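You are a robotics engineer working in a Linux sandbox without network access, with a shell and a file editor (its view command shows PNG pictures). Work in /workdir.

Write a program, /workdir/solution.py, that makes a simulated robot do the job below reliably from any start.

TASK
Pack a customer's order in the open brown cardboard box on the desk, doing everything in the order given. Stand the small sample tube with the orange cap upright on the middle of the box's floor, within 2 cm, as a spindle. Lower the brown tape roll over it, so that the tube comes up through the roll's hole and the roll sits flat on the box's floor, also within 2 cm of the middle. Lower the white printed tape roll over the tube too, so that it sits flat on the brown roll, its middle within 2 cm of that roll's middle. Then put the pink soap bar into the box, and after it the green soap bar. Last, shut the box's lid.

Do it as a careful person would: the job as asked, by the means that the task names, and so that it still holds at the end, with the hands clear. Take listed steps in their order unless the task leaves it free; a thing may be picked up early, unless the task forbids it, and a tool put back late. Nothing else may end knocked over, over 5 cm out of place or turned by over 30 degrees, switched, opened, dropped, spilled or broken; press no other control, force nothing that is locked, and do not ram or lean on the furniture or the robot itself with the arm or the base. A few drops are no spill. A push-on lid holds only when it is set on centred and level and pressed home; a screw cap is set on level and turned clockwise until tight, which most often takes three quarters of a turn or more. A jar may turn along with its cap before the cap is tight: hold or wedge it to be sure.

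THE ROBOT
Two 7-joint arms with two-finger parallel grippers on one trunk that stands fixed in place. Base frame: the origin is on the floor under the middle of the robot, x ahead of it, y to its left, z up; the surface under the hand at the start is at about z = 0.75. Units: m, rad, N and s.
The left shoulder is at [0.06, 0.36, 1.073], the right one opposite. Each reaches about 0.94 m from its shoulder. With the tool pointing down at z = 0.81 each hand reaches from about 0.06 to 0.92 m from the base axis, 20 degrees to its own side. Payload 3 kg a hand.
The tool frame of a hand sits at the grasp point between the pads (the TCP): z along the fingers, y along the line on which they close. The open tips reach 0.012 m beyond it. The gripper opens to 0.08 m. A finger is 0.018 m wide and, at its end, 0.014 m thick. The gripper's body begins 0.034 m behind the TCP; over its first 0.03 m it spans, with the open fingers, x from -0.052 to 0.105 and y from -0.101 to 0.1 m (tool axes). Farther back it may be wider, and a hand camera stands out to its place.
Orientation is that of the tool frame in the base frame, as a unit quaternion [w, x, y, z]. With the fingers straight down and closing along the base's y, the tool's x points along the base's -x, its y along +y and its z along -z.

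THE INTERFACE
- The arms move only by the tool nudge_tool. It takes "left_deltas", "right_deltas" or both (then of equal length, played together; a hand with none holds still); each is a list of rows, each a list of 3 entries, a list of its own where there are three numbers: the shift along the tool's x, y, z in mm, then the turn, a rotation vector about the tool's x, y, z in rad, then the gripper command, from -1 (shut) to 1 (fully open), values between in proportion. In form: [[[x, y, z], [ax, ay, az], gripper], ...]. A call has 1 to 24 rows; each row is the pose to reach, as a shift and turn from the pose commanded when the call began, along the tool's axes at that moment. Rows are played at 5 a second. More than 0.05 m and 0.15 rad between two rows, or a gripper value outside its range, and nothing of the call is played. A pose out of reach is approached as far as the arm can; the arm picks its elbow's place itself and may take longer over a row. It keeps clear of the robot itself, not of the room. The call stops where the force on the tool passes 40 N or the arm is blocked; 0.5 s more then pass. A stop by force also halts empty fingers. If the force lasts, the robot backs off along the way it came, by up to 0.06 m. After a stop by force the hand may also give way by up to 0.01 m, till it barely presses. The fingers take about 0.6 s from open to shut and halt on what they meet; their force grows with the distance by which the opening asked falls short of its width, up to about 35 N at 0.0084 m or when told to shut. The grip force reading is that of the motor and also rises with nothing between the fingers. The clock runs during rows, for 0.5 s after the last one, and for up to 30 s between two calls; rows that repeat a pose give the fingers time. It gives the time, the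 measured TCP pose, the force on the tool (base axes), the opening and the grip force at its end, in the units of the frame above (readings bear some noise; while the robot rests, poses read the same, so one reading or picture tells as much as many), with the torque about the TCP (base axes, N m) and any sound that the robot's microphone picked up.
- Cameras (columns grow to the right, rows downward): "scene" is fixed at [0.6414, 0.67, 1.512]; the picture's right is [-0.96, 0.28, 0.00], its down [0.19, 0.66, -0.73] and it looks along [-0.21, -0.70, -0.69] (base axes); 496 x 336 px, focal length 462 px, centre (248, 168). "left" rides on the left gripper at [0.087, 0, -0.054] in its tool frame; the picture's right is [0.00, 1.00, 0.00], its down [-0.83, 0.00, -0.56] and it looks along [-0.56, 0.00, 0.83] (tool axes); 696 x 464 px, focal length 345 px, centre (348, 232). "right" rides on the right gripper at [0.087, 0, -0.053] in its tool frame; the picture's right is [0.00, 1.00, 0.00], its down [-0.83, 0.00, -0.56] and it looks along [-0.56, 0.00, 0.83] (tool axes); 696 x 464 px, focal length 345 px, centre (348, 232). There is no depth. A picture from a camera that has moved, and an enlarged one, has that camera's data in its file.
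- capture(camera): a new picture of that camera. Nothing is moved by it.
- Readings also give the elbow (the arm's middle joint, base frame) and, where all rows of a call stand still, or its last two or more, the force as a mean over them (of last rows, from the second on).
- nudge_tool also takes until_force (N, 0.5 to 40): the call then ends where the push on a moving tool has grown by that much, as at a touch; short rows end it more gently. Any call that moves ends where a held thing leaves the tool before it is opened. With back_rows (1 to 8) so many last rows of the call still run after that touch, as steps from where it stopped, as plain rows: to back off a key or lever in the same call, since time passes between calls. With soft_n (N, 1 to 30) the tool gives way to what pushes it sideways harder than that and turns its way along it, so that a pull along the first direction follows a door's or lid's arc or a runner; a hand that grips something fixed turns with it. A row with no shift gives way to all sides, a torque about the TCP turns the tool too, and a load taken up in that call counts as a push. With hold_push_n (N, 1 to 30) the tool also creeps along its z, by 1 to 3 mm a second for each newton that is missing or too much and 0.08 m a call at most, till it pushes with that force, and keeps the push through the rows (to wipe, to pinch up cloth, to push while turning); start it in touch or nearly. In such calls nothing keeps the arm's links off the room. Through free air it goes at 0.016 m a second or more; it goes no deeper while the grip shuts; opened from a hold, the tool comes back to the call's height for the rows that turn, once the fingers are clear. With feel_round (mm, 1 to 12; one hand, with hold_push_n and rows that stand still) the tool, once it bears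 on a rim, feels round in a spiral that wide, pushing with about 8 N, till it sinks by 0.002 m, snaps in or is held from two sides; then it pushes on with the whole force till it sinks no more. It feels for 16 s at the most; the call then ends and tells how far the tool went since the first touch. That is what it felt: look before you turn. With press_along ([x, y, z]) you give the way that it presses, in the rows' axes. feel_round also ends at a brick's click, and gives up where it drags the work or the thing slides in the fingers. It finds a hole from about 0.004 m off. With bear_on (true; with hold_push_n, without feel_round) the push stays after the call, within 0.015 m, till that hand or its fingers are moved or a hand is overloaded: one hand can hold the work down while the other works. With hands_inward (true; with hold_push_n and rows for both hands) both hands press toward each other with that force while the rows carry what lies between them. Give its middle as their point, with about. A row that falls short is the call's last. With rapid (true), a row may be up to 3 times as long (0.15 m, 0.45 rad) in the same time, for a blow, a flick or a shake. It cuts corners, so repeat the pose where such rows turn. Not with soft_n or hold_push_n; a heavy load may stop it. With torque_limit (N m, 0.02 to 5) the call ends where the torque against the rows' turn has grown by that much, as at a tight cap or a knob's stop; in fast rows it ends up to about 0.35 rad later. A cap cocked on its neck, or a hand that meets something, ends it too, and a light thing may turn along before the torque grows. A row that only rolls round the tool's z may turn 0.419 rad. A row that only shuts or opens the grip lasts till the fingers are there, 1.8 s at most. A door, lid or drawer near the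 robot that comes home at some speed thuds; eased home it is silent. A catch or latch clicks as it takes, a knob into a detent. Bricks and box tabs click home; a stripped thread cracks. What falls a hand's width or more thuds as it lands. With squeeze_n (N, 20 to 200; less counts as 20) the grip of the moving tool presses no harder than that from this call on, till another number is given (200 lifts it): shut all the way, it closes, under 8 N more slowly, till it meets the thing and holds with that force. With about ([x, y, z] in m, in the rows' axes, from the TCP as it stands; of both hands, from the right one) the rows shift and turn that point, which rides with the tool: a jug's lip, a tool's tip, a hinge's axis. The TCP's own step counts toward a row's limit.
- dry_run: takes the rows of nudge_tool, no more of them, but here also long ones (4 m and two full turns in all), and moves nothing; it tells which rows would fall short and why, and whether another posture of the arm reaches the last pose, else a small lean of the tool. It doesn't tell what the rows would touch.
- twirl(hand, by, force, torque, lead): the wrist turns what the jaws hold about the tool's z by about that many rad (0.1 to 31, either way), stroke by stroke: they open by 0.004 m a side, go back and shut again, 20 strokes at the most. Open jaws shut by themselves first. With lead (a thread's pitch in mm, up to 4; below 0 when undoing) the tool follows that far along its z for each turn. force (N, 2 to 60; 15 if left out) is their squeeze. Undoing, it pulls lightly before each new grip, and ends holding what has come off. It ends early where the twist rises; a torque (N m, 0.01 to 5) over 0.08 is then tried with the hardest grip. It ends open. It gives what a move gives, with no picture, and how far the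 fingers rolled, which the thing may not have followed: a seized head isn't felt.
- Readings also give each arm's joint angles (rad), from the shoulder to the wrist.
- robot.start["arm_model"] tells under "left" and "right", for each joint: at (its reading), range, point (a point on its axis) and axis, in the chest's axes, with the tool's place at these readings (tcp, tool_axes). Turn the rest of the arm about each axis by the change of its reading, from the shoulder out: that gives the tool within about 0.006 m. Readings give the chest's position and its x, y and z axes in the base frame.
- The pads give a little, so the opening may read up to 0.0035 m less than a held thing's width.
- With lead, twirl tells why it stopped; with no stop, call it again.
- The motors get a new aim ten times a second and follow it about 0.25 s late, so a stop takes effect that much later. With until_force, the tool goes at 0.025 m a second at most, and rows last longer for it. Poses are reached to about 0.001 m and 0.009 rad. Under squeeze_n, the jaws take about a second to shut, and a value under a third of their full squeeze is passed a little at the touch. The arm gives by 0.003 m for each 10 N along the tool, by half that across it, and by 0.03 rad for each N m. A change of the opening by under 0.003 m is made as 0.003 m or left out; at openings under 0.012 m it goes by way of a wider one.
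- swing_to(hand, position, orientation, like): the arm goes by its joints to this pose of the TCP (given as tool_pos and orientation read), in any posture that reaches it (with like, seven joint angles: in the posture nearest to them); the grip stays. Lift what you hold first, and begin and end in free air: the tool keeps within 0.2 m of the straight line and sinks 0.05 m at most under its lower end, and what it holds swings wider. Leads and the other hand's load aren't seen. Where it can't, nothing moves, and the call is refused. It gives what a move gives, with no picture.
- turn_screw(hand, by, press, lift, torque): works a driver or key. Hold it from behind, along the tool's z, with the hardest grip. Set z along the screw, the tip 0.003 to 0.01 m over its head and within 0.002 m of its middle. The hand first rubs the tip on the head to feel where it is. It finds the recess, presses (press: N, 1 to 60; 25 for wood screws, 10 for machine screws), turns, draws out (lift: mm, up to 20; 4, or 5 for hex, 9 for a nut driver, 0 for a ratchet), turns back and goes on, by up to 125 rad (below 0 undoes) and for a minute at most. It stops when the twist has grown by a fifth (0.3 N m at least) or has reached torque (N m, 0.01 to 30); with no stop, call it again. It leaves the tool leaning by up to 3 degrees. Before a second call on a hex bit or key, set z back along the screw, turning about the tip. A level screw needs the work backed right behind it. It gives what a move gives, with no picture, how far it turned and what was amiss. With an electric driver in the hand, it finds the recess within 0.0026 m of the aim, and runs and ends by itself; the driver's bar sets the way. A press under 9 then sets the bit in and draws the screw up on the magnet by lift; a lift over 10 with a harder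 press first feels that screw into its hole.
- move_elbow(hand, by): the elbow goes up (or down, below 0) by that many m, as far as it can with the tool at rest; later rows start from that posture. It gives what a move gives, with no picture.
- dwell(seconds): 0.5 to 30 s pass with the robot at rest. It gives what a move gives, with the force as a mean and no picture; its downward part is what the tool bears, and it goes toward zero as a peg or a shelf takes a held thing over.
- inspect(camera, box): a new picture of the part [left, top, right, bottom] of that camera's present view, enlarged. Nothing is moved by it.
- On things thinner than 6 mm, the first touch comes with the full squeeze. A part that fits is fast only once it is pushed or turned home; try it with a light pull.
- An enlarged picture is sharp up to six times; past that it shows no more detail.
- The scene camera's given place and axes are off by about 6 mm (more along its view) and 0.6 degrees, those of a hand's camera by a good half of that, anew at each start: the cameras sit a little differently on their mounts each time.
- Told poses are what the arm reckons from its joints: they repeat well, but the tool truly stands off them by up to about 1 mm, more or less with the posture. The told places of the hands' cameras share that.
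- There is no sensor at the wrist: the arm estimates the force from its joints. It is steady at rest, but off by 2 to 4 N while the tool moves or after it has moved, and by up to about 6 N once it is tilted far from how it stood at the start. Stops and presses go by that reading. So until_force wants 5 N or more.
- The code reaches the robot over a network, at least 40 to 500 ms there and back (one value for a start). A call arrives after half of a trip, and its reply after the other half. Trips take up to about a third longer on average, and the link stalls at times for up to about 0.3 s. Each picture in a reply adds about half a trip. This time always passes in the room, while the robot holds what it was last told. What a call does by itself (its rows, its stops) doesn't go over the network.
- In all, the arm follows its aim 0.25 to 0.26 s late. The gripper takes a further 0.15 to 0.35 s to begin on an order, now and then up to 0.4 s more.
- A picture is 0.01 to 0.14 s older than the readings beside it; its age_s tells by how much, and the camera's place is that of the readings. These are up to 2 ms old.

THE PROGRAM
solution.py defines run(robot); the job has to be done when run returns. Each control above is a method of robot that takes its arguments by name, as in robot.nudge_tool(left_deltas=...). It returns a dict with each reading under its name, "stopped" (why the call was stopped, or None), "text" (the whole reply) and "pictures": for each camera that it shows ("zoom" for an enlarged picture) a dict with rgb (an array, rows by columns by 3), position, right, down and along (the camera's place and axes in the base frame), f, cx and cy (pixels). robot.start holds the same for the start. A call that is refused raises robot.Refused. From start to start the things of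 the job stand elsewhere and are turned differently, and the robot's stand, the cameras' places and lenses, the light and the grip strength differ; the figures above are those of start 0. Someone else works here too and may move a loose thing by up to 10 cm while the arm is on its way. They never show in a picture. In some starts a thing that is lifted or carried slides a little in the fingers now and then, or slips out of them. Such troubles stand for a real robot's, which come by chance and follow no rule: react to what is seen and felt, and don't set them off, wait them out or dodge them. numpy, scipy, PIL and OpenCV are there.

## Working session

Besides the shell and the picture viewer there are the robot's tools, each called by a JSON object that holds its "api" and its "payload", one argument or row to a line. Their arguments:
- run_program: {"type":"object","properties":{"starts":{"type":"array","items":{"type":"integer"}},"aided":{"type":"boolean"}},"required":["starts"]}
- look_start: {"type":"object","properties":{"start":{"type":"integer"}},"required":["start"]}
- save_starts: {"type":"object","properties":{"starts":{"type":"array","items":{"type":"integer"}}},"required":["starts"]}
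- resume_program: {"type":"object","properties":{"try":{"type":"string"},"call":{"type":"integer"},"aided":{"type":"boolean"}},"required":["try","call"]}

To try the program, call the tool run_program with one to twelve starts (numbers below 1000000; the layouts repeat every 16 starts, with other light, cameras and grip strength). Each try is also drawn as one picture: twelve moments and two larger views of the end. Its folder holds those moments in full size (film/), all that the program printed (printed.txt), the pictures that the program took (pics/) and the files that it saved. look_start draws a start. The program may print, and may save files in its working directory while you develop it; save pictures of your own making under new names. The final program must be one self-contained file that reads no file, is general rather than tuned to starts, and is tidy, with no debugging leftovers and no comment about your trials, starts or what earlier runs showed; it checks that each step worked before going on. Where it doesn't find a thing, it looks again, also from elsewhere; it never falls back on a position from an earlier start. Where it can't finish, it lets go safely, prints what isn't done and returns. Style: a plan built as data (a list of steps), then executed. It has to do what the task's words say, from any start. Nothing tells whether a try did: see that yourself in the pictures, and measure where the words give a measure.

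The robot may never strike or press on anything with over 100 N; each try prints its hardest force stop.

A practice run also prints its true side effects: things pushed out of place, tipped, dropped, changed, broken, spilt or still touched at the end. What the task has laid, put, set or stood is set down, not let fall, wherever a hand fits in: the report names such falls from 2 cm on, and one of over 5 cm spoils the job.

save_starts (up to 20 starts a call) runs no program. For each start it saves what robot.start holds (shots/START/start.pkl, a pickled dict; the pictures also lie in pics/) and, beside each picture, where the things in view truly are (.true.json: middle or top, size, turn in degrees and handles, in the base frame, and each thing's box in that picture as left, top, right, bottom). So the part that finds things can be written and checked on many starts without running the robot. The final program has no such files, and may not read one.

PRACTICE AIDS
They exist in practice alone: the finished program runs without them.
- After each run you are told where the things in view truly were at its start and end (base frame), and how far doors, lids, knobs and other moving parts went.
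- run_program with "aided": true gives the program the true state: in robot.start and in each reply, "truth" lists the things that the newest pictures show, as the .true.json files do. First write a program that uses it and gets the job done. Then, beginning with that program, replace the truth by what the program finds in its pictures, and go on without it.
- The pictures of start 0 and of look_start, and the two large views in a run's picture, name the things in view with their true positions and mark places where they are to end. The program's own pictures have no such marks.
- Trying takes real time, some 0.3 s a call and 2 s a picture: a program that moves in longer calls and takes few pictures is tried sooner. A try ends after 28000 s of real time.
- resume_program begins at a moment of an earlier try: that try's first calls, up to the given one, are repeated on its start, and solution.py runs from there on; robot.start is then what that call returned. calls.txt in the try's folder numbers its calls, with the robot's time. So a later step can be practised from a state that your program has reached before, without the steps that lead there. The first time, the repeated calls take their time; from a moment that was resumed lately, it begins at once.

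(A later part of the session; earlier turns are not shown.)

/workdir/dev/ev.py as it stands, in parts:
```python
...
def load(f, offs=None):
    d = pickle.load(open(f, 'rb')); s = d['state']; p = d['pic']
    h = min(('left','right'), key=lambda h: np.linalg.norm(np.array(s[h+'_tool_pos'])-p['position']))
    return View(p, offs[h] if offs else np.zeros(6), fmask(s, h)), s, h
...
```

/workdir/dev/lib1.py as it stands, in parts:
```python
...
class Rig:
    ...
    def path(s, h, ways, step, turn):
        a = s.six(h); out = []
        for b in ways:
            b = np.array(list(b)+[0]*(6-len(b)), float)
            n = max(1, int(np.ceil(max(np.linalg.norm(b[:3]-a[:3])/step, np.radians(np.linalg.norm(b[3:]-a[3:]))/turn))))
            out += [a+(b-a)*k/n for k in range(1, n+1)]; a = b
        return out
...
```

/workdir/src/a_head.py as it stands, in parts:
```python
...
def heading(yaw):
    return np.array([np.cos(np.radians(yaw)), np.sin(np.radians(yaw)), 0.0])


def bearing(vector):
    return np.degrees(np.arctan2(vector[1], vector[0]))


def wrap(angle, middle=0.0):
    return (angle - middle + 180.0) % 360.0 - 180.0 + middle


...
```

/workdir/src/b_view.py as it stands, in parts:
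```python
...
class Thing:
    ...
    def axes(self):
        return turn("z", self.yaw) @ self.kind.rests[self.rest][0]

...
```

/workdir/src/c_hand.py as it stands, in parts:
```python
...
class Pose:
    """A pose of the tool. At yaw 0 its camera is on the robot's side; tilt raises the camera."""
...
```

View /tmp/z.png

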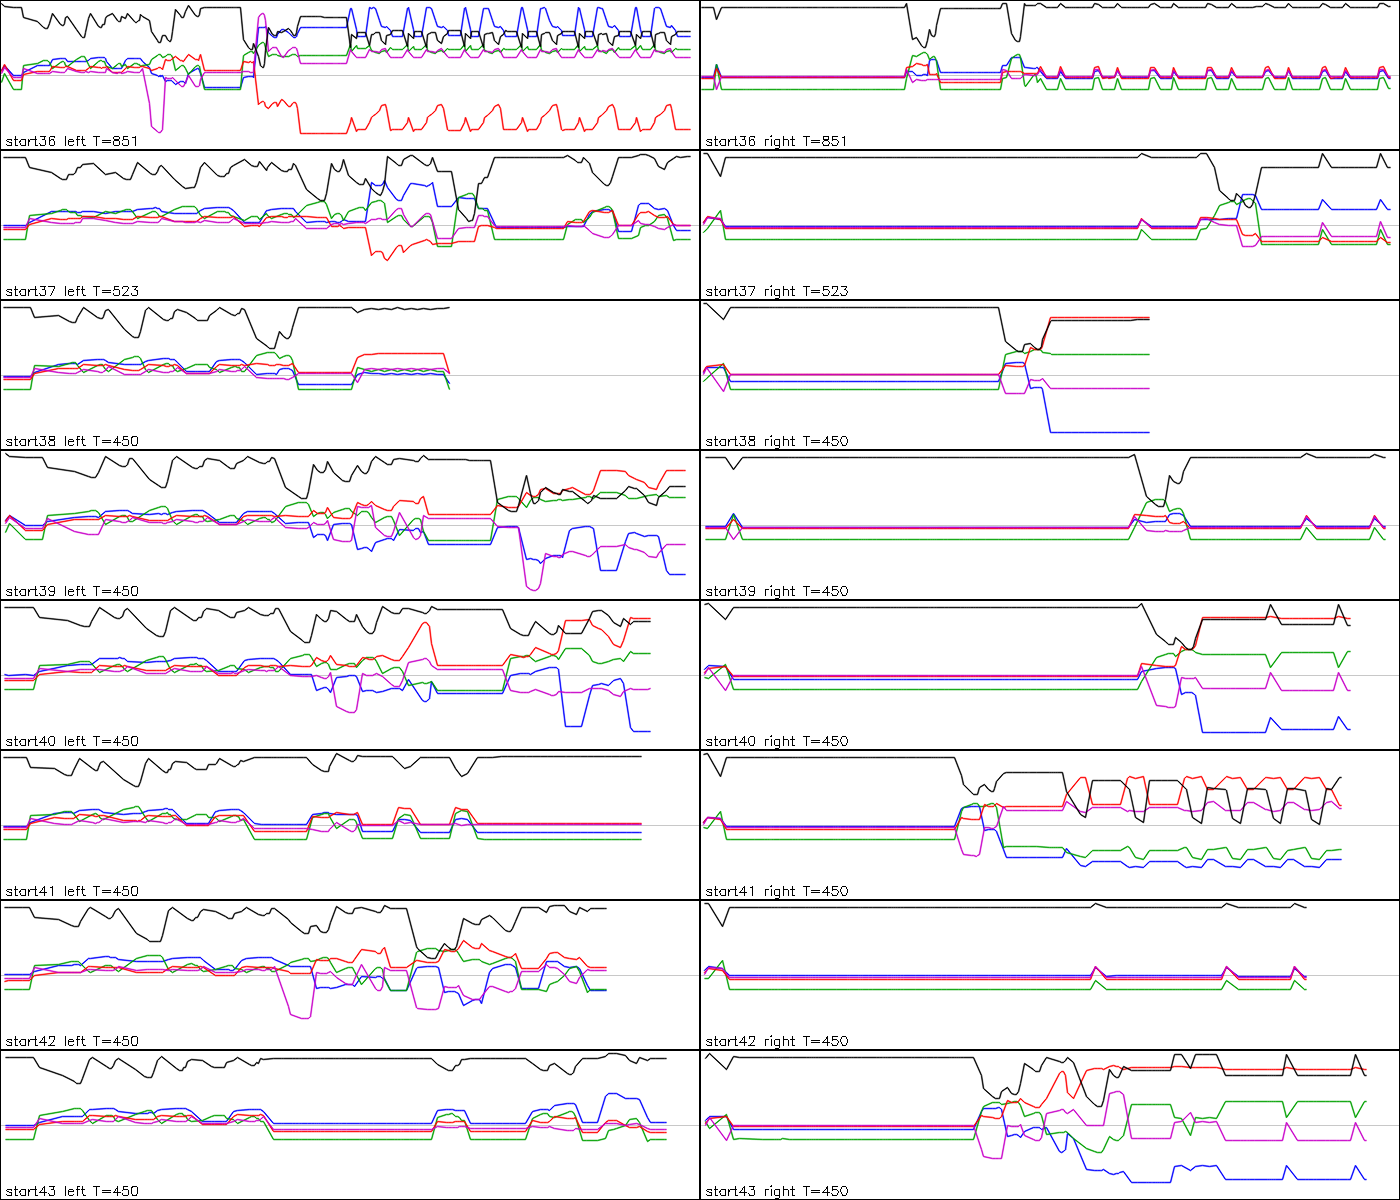

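```bash
cd /workdir && ls -ld --time-style=full-iso runs/01[14]_*/calls.txt | awk '{print $7,$9}' | cut -c1-8,19-; cat > dev/kin.py <<'EOF'
import pickle, numpy as np
from scipy.spatial.transform import Rotation
S0 = pickle.load(open('/workdir/shots/0/start.pkl','rb'))
def rot(a, t):
    K = np.array([[0,-a[2],a[1]],[a[2],0,-a[0]],[-a[1],a[0],0]]); return np.eye(3)+np.sin(t)*K+(1-np.cos(t))*K@K
class Arm:
    def __init__(s, h):
        m = S0['arm_model'][h]; s.c = np.array(S0['chest position'])
        s.at = np.array(m['at']); s.ax = np.array(m['axis']); s.ax /= np.linalg.norm(s.ax,axis=1)[:,None]; s.pt = np.array(m['point'])+s.c
        s.tcp = np.array(m['tcp'])+s.c; s.R = np.array(m['tool_axes']).T; s.rng = np.array(m['range'])
    def fk(s, q):
        R, p = np.eye(3), np.zeros(3); A, P = [], []
        for a, pt, d in zip(s.ax, s.pt, q-s.at):
            A.append(R@a); P.append(R@pt+p); r = rot(a, d); p = R@(pt-r@pt)+p; R = R@r
        return R@s.tcp+p, R@s.R, np.array(A), np.array(P)
    def step(s, q, pos, axes, n=6, W=None, lam=1e-4, rw=1.0):
        for _ in range(n):
            p, R, A, P = s.fk(q)
            J = np.vstack([np.cross(A, p-P).T, rw*A.T]); e = np.r_[pos-p, rw*Rotation.from_matrix(axes@R.T).as_rotvec()]
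            if np.abs(e).max() < 1e-4: break
            w = np.ones(7) if W is None else W.copy()
            for _ in range(3):
                dq = w*(J.T@np.linalg.solve((J*w)@J.T+lam*np.eye(6), e))
                bad = ((q+dq < s.rng[:,0]) | (q+dq > s.rng[:,1])) & (w > 0)
                if not bad.any(): break
                w[bad] = 0
            q = np.clip(q+dq*min(1, 0.2/max(np.abs(dq).max(),1e-9)), *s.rng.T)
        return q, np.abs(e).max()
def q2R(q): return Rotation.from_quat([q[1], q[2], q[3], q[0]]).as_matrix()
EOF
cat > /tmp/t.py <<'EOF'
import sys; sys.path.insert(0,'/workdir/dev')
from kin import *
from ev import Pose, bearing, heading, wrap
import glob
np.set_printoptions(precision=2, suppress=True, linewidth=200)
def pose(a,h):
    R=q2R(a[h+'_orientation']); yaw=bearing(R[:,1])-90
    return np.r_[a[h+'_tool_pos'], yaw, np.degrees(np.arctan2(-R[:,2]@heading(yaw),-R[2,2]))]
for run,h in (('014_start41','right'),('014_start36','left'),('014_start38','right')):
    A=pickle.load(open(f'/workdir/runs/{run}/arm.pkl','rb')); arm=Arm(h)
    for a,b in zip(A,A[1:]):
        if not 160<b['t']<(340 if '36' in run else 255): continue
        q0,q1=np.array(a[h+'_joint angles']),np.array(b[h+'_joint angles'])
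        if np.abs(q1-q0).max()<0.25: continue
        m0,m1=pose(a,h),pose(b,h); m1[3]=wrap(m1[3],m0[3]); q=q0
        for m in np.linspace(m0,m1,40)[1:]:
            P=Pose(m[:3],m[3],m[4]); q,e=arm.step(q,P.position,P.axes)
        print(run[-2:],round(b['t']),m1,'true',q1,'pred-true',q-q1)
EOF
python3 /tmp/t.py
```

```text
00:00:00 runs/011_start33/calls.txt
00:00:00 runs/011_start34/calls.txt
00:00:00 runs/011_start35/calls.txt
00:00:00 runs/011_start36/calls.txt
00:00:00 runs/014_start36/calls.txt
00:00:00 runs/014_start37/calls.txt
00:00:00 runs/014_start38/calls.txt
00:00:00 runs/014_start39/calls.txt
00:00:00 runs/014_start40/calls.txt
00:00:00 runs/014_start41/calls.txt
00:00:00 runs/014_start42/calls.txt
00:00:00 runs/014_start43/calls.txt
41 171 [  0.51   0.1    0.89 145.01  38.08] true [ 0.67  0.56  0.29  1.83 -1.01  1.04 -0.95] pred-true [ 0.01 -0.   -0.01 -0.    0.   -0.   -0.  ]
41 186 [   0.45   -0.06    0.87 -179.74  -47.65] true [-0.22  0.79  0.84  1.83 -0.09  1.46 -2.44] pred-true [-0.03  0.03  0.04 -0.   -0.03  0.    0.03]
41 198 [   0.43   -0.38    1.11 -322.42  -10.12] true [-1.03 -0.96  0.74  2.58  0.77  1.36 -1.34] pred-true [-0. -0.  0. -0.  0.  0. -0.]
41 200 [ 0.42 -0.46  1.15 -0.23  0.23] true [-1.35 -0.91  0.78  2.39  0.59  1.51 -0.83] pred-true [-0.01 -0.01  0.01 -0.    0.01  0.01 -0.01]
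41 239 [ 0.35 -0.1   1.02 -2.64 26.95] true [-0.99 -1.15  1.25  2.29  0.97  1.98 -0.16] pred-true [ 0.01  0.02  0.    0.01 -0.01 -0.02  0.01]
41 248 [  0.71  -0.07   0.85 132.2   41.96] true [-1.7  -1.31  1.99  1.62  0.55  0.73 -1.91] pred-true [ 0.01 -0.02 -0.02 -0.    0.03  0.01 -0.02]
36 175 [ 0.39 -0.14  1.02  2.64 27.55] true [0.58 0.38 0.34 1.7  0.27 1.38 0.87] pred-true [-0. -0.  0. -0. -0.  0.  0.]
36 184 [   0.63    0.08    0.9  -145.42   38.71] true [ 0.31  0.45  0.27  2.   -1.19  0.79 -1.08] pred-true [-0.01  0.    0.01  0.    0.    0.   -0.  ]
36 187 [   0.7     0.15    0.85 -191.06   42.12] true [ 0.06  0.66  0.17  1.8  -2.13  0.09 -1.08] pred-true [-0.01  0.    0.   -0.   -0.   -0.    0.01]
36 204 [   0.53    0.17    0.87 -179.85  -48.16] true [-0.26  0.77  0.65  1.69 -0.12  1.61 -2.67] pred-true [-0.03  0.02  0.04 -0.   -0.02  0.01  0.02]
36 216 [   0.53    0.18    0.9  -180.23   -0.34] true [-0.39  0.2   0.75  2.37 -0.23  0.65 -2.61] pred-true [-0. -0.  0.  0.  0. -0. -0.]
36 232 [  0.36  -0.04   0.97 -87.57  -0.  ] true [ 0.07  0.01  0.85  2.34 -0.01  0.8  -0.59] pred-true [-0.07  0.    0.07 -0.    0.    0.   -0.  ]
36 242 [  0.36  -0.04   0.84 -87.08  -0.  ] true [ 0.24  0.37  0.64  2.37 -0.46  0.52 -0.26] pred-true [-0.01  0.    0.01 -0.   -0.    0.   -0.  ]
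36 248 [  0.36  -0.04   0.92 -87.     0.09] true [ 0.06  0.16  0.86  2.37 -0.19  0.68 -0.45] pred-true [ 0. -0. -0.  0. -0. -0.  0.]
36 252 [ 0.42  0.46  1.15  0.   -0.34] true [-0.52 -0.61  0.2   2.44  0.12  1.3  -0.38] pred-true [-0.03 -0.    0.02 -0.    0.01  0.   -0.01]
36 300 [ 0.58  0.05  0.85 29.95 42.23] true [-0.1   0.83  0.58  1.61  0.16  1.26  0.85] pred-true [-0.01  0.    0.01 -0.   -0.01 -0.    0.01]
36 319 [  0.53   0.18   0.87   0.27 -48.01] true [ 2.    1.22 -1.23  2.44  2.4   0.4  -1.03] pred-true [-3.02 -0.43  2.55  0.12 -4.75  0.53  3.1 ]
36 331 [ 0.53  0.18  0.9   0.11 -0.34] true [ 1.75  0.78 -1.4   2.3   0.99  0.97 -0.29] pred-true [ 0.01  0.05 -0.02 -0.01  0.04  0.04 -0.02]
38 199 [ 0.57 -0.01  0.85 90.15 42.1 ] true [ 0.48  0.84  0.38  1.45 -0.75  1.56 -0.47] pred-true [-0.01  0.    0.01 -0.   -0.01  0.    0.  ]
38 216 [   0.45   -0.02    0.87 -210.01  -47.74] true [-0.57  0.99  1.15  2.05 -0.18  1.06 -1.93] pred-true [-0.02  0.04  0.02 -0.   -0.05  0.01  0.04]
38 228 [   0.42   -0.44    1.15 -352.54   -2.55] true [-2.38  0.9   2.41  2.43 -0.56  1.44  0.18] pred-true [-0.45 -0.21  0.31  0.03  0.28 -0.14 -0.27]
```

```bash
cd /workdir && sed -n '/way pink/,$p' runs/014_start38/log.txt | cut -c1-250 | head -24; echo ======; sed -n '/way tube/,/Done/p' runs/014_start37/log.txt | cut -c1-200 | head -60; echo =====;  sed -n '/way green/,$p' runs/014_start43/log.txt | cut -c1-220 | head -50
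```

```text
  [159] way pink  left grip [0.705 0.052 0.768] -93/-15 -> [ 0.565 -0.059  0.768] -90/-15 cpu 0.5
    v15 green lyi r=0.008 s=0.69 [ 0.707 -0.082] yaw 6 err [0.2 0.6] z [0.75, 0.774] tilt 0
    v15 green lyi r=0.110 s=0.69 [ 0.707 -0.082] yaw 6 err [0.2 0.6] z [0.75, 0.774] tilt 0
    v15 pink  lyi r=0.008 s=0.62 [0.705 0.078] yaw 87 err [ 0.2 -0.6] z [0.75, 0.774] tilt 0
    v15 pink  lyi r=0.110 s=0.57 [0.705 0.078] yaw 87 err [ 0.2 -0.6] z [0.75, 0.774] tilt 0
  [167] way pink  left grip [0.704 0.052 0.768] -93/-15 -> [ 0.565 -0.059  0.768] -90/-15 cpu 0.5
    [178] l [0.704  0.0527 0.7671] w=0.0519 F=[-1.9, -0.4, 1.1]  
    [179] l [0.7041 0.0528 0.7671] w=0.0519 F=[-1.8, -0.5, 1.1]  
    [187] l [ 0.5661 -0.0589  0.7676] w=0.0519 F=[-1.6, -0.6, 0.3] stopped in row 7 (left hand): the force on th 
    [188] l [ 0.5653 -0.059   0.7675] w=0.0629 F=[-2.1, -0.3, -0.2]  
  [195] way pink  right grip [ 0.565 -0.007  0.768] 90/42 -> [ 0.448 -0.018  0.814] 150/-48 cpu 0.3
    v16 green lyi r=0.008 s=0.59 [ 0.707 -0.083] yaw 6 err [ 0.5 -0.2] z [0.75, 0.774] tilt 0
    v16 green lyi r=0.110 s=0.59 [ 0.707 -0.083] yaw 6 err [ 0.5 -0.2] z [0.75, 0.774] tilt 0
    v16 pink  lyi r=0.008 s=0.77 [ 0.565 -0.032] yaw 91 err [-0.1 -0. ] z [0.75, 0.774] tilt 0
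    v16 pink  lyi r=0.110 s=0.77 [ 0.565 -0.032] yaw 91 err [-0.1 -0. ] z [0.75, 0.774] tilt 0
  [199] way pink  right grip [ 0.565 -0.006  0.768] 91/42 -> [ 0.448 -0.018  0.814] 150/-48 cpu 0.3
    [210] r [ 0.5649 -0.0051  0.7671] w=0.0519 F=[0.8, -3.2, -0.8]  
    [210] r [ 0.5649 -0.0051  0.7671] w=0.0519 F=[0.9, -3.3, -0.9]  
    [220] r [ 0.4477 -0.0176  0.8156] w=0.0519 F=[2.4, 0.9, 5.2] stopped in row 5 (right hand): the force on t 
    [221] r [ 0.4476 -0.0177  0.8156] w=0.0629 F=[2.5, 1.0, 4.7]  
  [229] way pink  left grip [ 0.448 -0.018  0.823] -30/0 -> [0.303 0.001 0.827] -88/0 cpu 0.1
    v17 green lyi r=0.008 s=0.76 [ 0.71  -0.084] yaw 5 err [ 3.4 -1.2] z [0.75, 0.774] tilt 0
    v17 green lyi r=0.110 s=0.76 [ 0.71  -0.084] yaw 5 err [ 3.4 -1.2] z [0.75, 0.774] tilt 0
    v17 pink  upr r=0.008 s=0.71 [ 0.443 -0.016] yaw 150 err [ 0.5 -0.8] z [0.75, 0.826] tilt 90
======
  [23] way tube left grip [ 0.467 -0.086  0.815] 3/15 -> [ 0.335 -0.138  0.819] 3/15 cpu 0.1
    v4 brown upr r=0.008 s=0.76 [ 0.581 -0.033] yaw 0 err [ 1.3 -0.5] z [0.75, 0.798] tilt 0
    v4 brown upr r=0.110 s=0.76 [ 0.581 -0.033] yaw 0 err [ 1.3 -0.5] z [0.75, 0.798] tilt 0
    v4 tube upr r=0.008 s=0.65 [ 0.469 -0.088] yaw 0 err [-0.5 -2.1] z [0.75, 0.825] tilt 1
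    v4 tube upr r=0.110 s=0.65 [ 0.469 -0.088] yaw 0 err [-0.5 -2.1] z [0.75, 0.825] tilt 1
  [39] way tube left grip [ 0.469 -0.088  0.815] 3/15 -> [ 0.335 -0.138  0.819] 3/15 cpu 0.1
    [50] l [ 0.4685 -0.0884  0.8156] w=0.029 F=[-1.1, -2.0, 1.5]  
    [51] l [ 0.4685 -0.0884  0.8156] w=0.029 F=[-0.9, -2.0, 1.4]  
    [52] l [ 0.4685 -0.0879  0.8648] w=0.0182 F=[0.7, -1.3, -0.5] stopped in row 3 (left hand): the held thing  
Trouble with 'stand the tube on the middle of the box's floor': the left hand was stopped: stopped in row 3 (left hand): the held thing left the tool; the commanded pose is now the measured one.
While putting it back, the tube slipped out of the fingers.
    [56] l [ 0.4685 -0.0884  0.8699] w=0.0399 F=[-0.9, -1.0, -0.7]  
    v5 box upr r=0.130 s=0.58 [ 0.336 -0.14 ] yaw 3 err [ 0.1 -0.8] z [0.75, 0.863] tilt 0
    v5 tube upr r=0.140 s=0.66 [ 0.468 -0.089] yaw 0 err [-1.4 -2. ] z [0.75, 0.825] tilt 1
    v6 box upr r=0.130 s=0.66 [ 0.337 -0.14 ] yaw 3 err [ 0.6 -0.7] z [0.75, 0.863] tilt 0
    v6 tube upr r=0.140 s=0.66 [ 0.468 -0.089] yaw 0 err [-1.4 -1.8] z [0.75, 0.825] tilt 1
    v7 tube upr r=0.250 s=0.77 [ 0.469 -0.089] yaw 0 err [-0.3 -1.7] z [0.75, 0.825] tilt 1
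  [80] way tube left grip [ 0.469 -0.089  0.815] 3/15 -> [ 0.337 -0.14   0.819] 3/15 cpu 0.1
    v8 brown upr r=0.008 s=0.74 [ 0.581 -0.033] yaw 0 err [ 1.4 -0.6] z [0.75, 0.798] tilt 0
    v8 brown upr r=0.110 s=0.75 [ 0.581 -0.033] yaw 0 err [ 1.4 -0.7] z [0.75, 0.798] tilt 0
    v8 tube upr r=0.008 s=0.65 [ 0.469 -0.089] yaw 0 err [-0.4 -1.9] z [0.75, 0.825] tilt 1
    v8 tube upr r=0.110 s=0.65 [ 0.469 -0.089] yaw 0 err [-0.4 -1.9] z [0.75, 0.825] tilt 1
  [87] way tube left grip [ 0.469 -0.089  0.815] 3/15 -> [ 0.337 -0.14   0.819] 3/15 cpu 0.1
    [98] l [ 0.4687 -0.0889  0.8154] w=0.029 F=[0.1, -1.6, 1.0]  
    [99] l [ 0.4687 -0.0889  0.8154] w=0.029 F=[-0.1, -1.8, 0.9]  
    v9 box upr r=0.110 s=0.62 [ 0.335 -0.14 ] yaw 3 err [-0.8 -1. ] z [0.75, 0.863] tilt 0
    [116] l [ 0.3367 -0.1407  0.8191] w=0.029 F=[-1.3, -0.7, -0.6] stopped in row 6 (left hand): the force on th 
    [118] l [ 0.3367 -0.1402  0.8191] w=0.0399 F=[-1.5, -1.0, 0.7]  
    v10 box upr r=0.130 s=0.62 [ 0.336 -0.14 ] yaw 3 err [ 0.3 -0.6] z [0.75, 0.863] tilt 0
    v10 tube upr r=0.140 s=0.84 [ 0.337 -0.138] yaw 0 err [-0.  -0.9] z [0.754, 0.829] tilt 0
Done: stand the tube on the middle of the box's floor.
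=====
  [243] way green right grip [ 0.665 -0.072  0.768] 118/42 -> [ 0.476 -0.03   0.814] 120/-48 cpu 0.3
    v19 green lyi r=0.008 s=0.80 [ 0.676 -0.094] yaw 118 err [-1.  -0.1] z [0.75, 0.774] tilt 0
    v19 green lyi r=0.110 s=0.80 [ 0.676 -0.094] yaw 118 err [-1.  -0.1] z [0.75, 0.774] tilt 0
  [252] way green right grip [ 0.664 -0.071  0.768] 118/42 -> [ 0.476 -0.03   0.814] 120/-48 cpu 0.2
    [261] r [ 0.6636 -0.071   0.7676] w=0.052 F=[0.2, -0.9, 2.5]  
    [262] r [ 0.6636 -0.071   0.7676] w=0.052 F=[0.2, -0.8, 2.6]  
    [271] r [ 0.4762 -0.0301  0.8152] w=0.052 F=[1.0, 3.5, 2.4] stopped in row 6 (right hand): the force on t 
    [273] r [ 0.4752 -0.0297  0.8154] w=0.063 F=[0.6, 2.9, 1.0]  
  [281] way green left grip [ 0.476 -0.03   0.823] -60/0 -> [ 0.31  -0.193  0.827] -88/0 cpu 0.1
    v20 green upr r=0.008 s=0.78 [ 0.474 -0.025] yaw 120 err [-0.3 -0.2] z [0.75, 0.826] tilt 90
    v20 green upr r=0.110 s=0.74 [ 0.474 -0.025] yaw 120 err [-0.3 -0.2] z [0.75, 0.826] tilt 90
  [285] way green left grip [ 0.474 -0.025  0.823] -60/0 -> [ 0.31  -0.193  0.827] -88/0 cpu 0.0
    [294] l [ 0.474  -0.0254  0.8234] w=0.0516 F=[-0.1, 0.2, 3.8]  
    [295] l [ 0.4739 -0.0254  0.8233] w=0.0516 F=[0.0, 0.1, 3.9]  
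    [297] l [ 0.4729 -0.0252  0.8729] w=0.0 F=[0.4, 0.1, 1.3] stopped in row 3 (left hand): the held thing  
Trouble with 'put the green soap bar into the box': the green soap bar slipped out of the fingers.
    [298] l [ 0.4733 -0.0248  0.873 ] w=0.063 F=[0.0, -0.4, 0.3]  
    v21 box upr r=0.130 s=0.64 [ 0.288 -0.096] yaw 2 err [-0.1  2.3] z [0.75, 0.863] tilt 0
    v22 box upr r=0.130 s=0.64 [ 0.288 -0.096] yaw 2 err [-0.   2.4] z [0.75, 0.863] tilt 0
    v23 green upr r=0.250 s=0.60 [ 0.474 -0.025] yaw 118 err [0.  2.1] z [0.75, 0.826] tilt 90
Trouble with 'put the green soap bar into the box': no hand can get at the green soap bar.
    v24 box upr r=0.130 s=0.62 [ 0.288 -0.096] yaw 2 err [-0.2  2.2] z [0.75, 0.863] tilt 0
    v25 box upr r=0.130 s=0.60 [ 0.288 -0.096] yaw 2 err [-0.1  2.3] z [0.75, 0.863] tilt 0
Trouble with 'put the green soap bar into the box': no hand can get at the green soap bar.
    v26 box upr r=0.130 s=0.62 [ 0.288 -0.096] yaw 2 err [-0.3  2.3] z [0.75, 0.863] tilt 0
    v27 box upr r=0.130 s=0.59 [ 0.288 -0.096] yaw 2 err [-0.2  2.3] z [0.75, 0.863] tilt 0
  [343] way green left grip [ 0.474 -0.025  0.823] -62/0 -> [ 0.31  -0.193  0.827] -88/0 cpu 0.0
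    v28 green upr r=0.008 s=0.76 [ 0.474 -0.026] yaw 118 err [0.1 0.6] z [0.75, 0.826] tilt 90
    v28 green upr r=0.110 s=0.76 [ 0.474 -0.026] yaw 118 err [0.1 0.6] z [0.75, 0.826] tilt 90
  [347] way green left grip [ 0.474 -0.026  0.823] -62/0 -> [ 0.31  -0.193  0.827] -88/0 cpu 0.0
    [356] l [ 0.4736 -0.026   0.8229] w=0.0516 F=[-0.8, -1.0, 2.4]  
    [357] l [ 0.4736 -0.026   0.823 ] w=0.0516 F=[-0.9, -1.1, 2.4]  
    v29 box upr r=0.110 s=0.49 [ 0.288 -0.098] yaw 2 err [0.5 0.2] z [0.75, 0.863] tilt 0
    [373] l [ 0.3097 -0.1934  0.8301] w=0.0628 F=[-0.7, -1.0, 1.4]  
    v30 box upr r=0.130 s=0.62 [ 0.288 -0.096] yaw 2 err [-0.2  2.4] z [0.75, 0.863] tilt 0
    v30 green upr r=0.030 s=0.63 [ 0.309 -0.191] yaw 93 err [-0.5  1.8] z [0.754, 0.83] tilt 90
Done: put the green soap bar into the box.
    [415] l [ 0.3566 -0.0931  0.8792] w=0.0 F=[-1.1, -0.7, 3.1] stopped in row 19 (left hand): the force on t 
    v32 box upr r=0.130 s=0.26 [ 0.176 -0.163] yaw 3 err [-112.4  -64.5] z [0.75, 0.863] tilt 0
Done: shut the lid.
```

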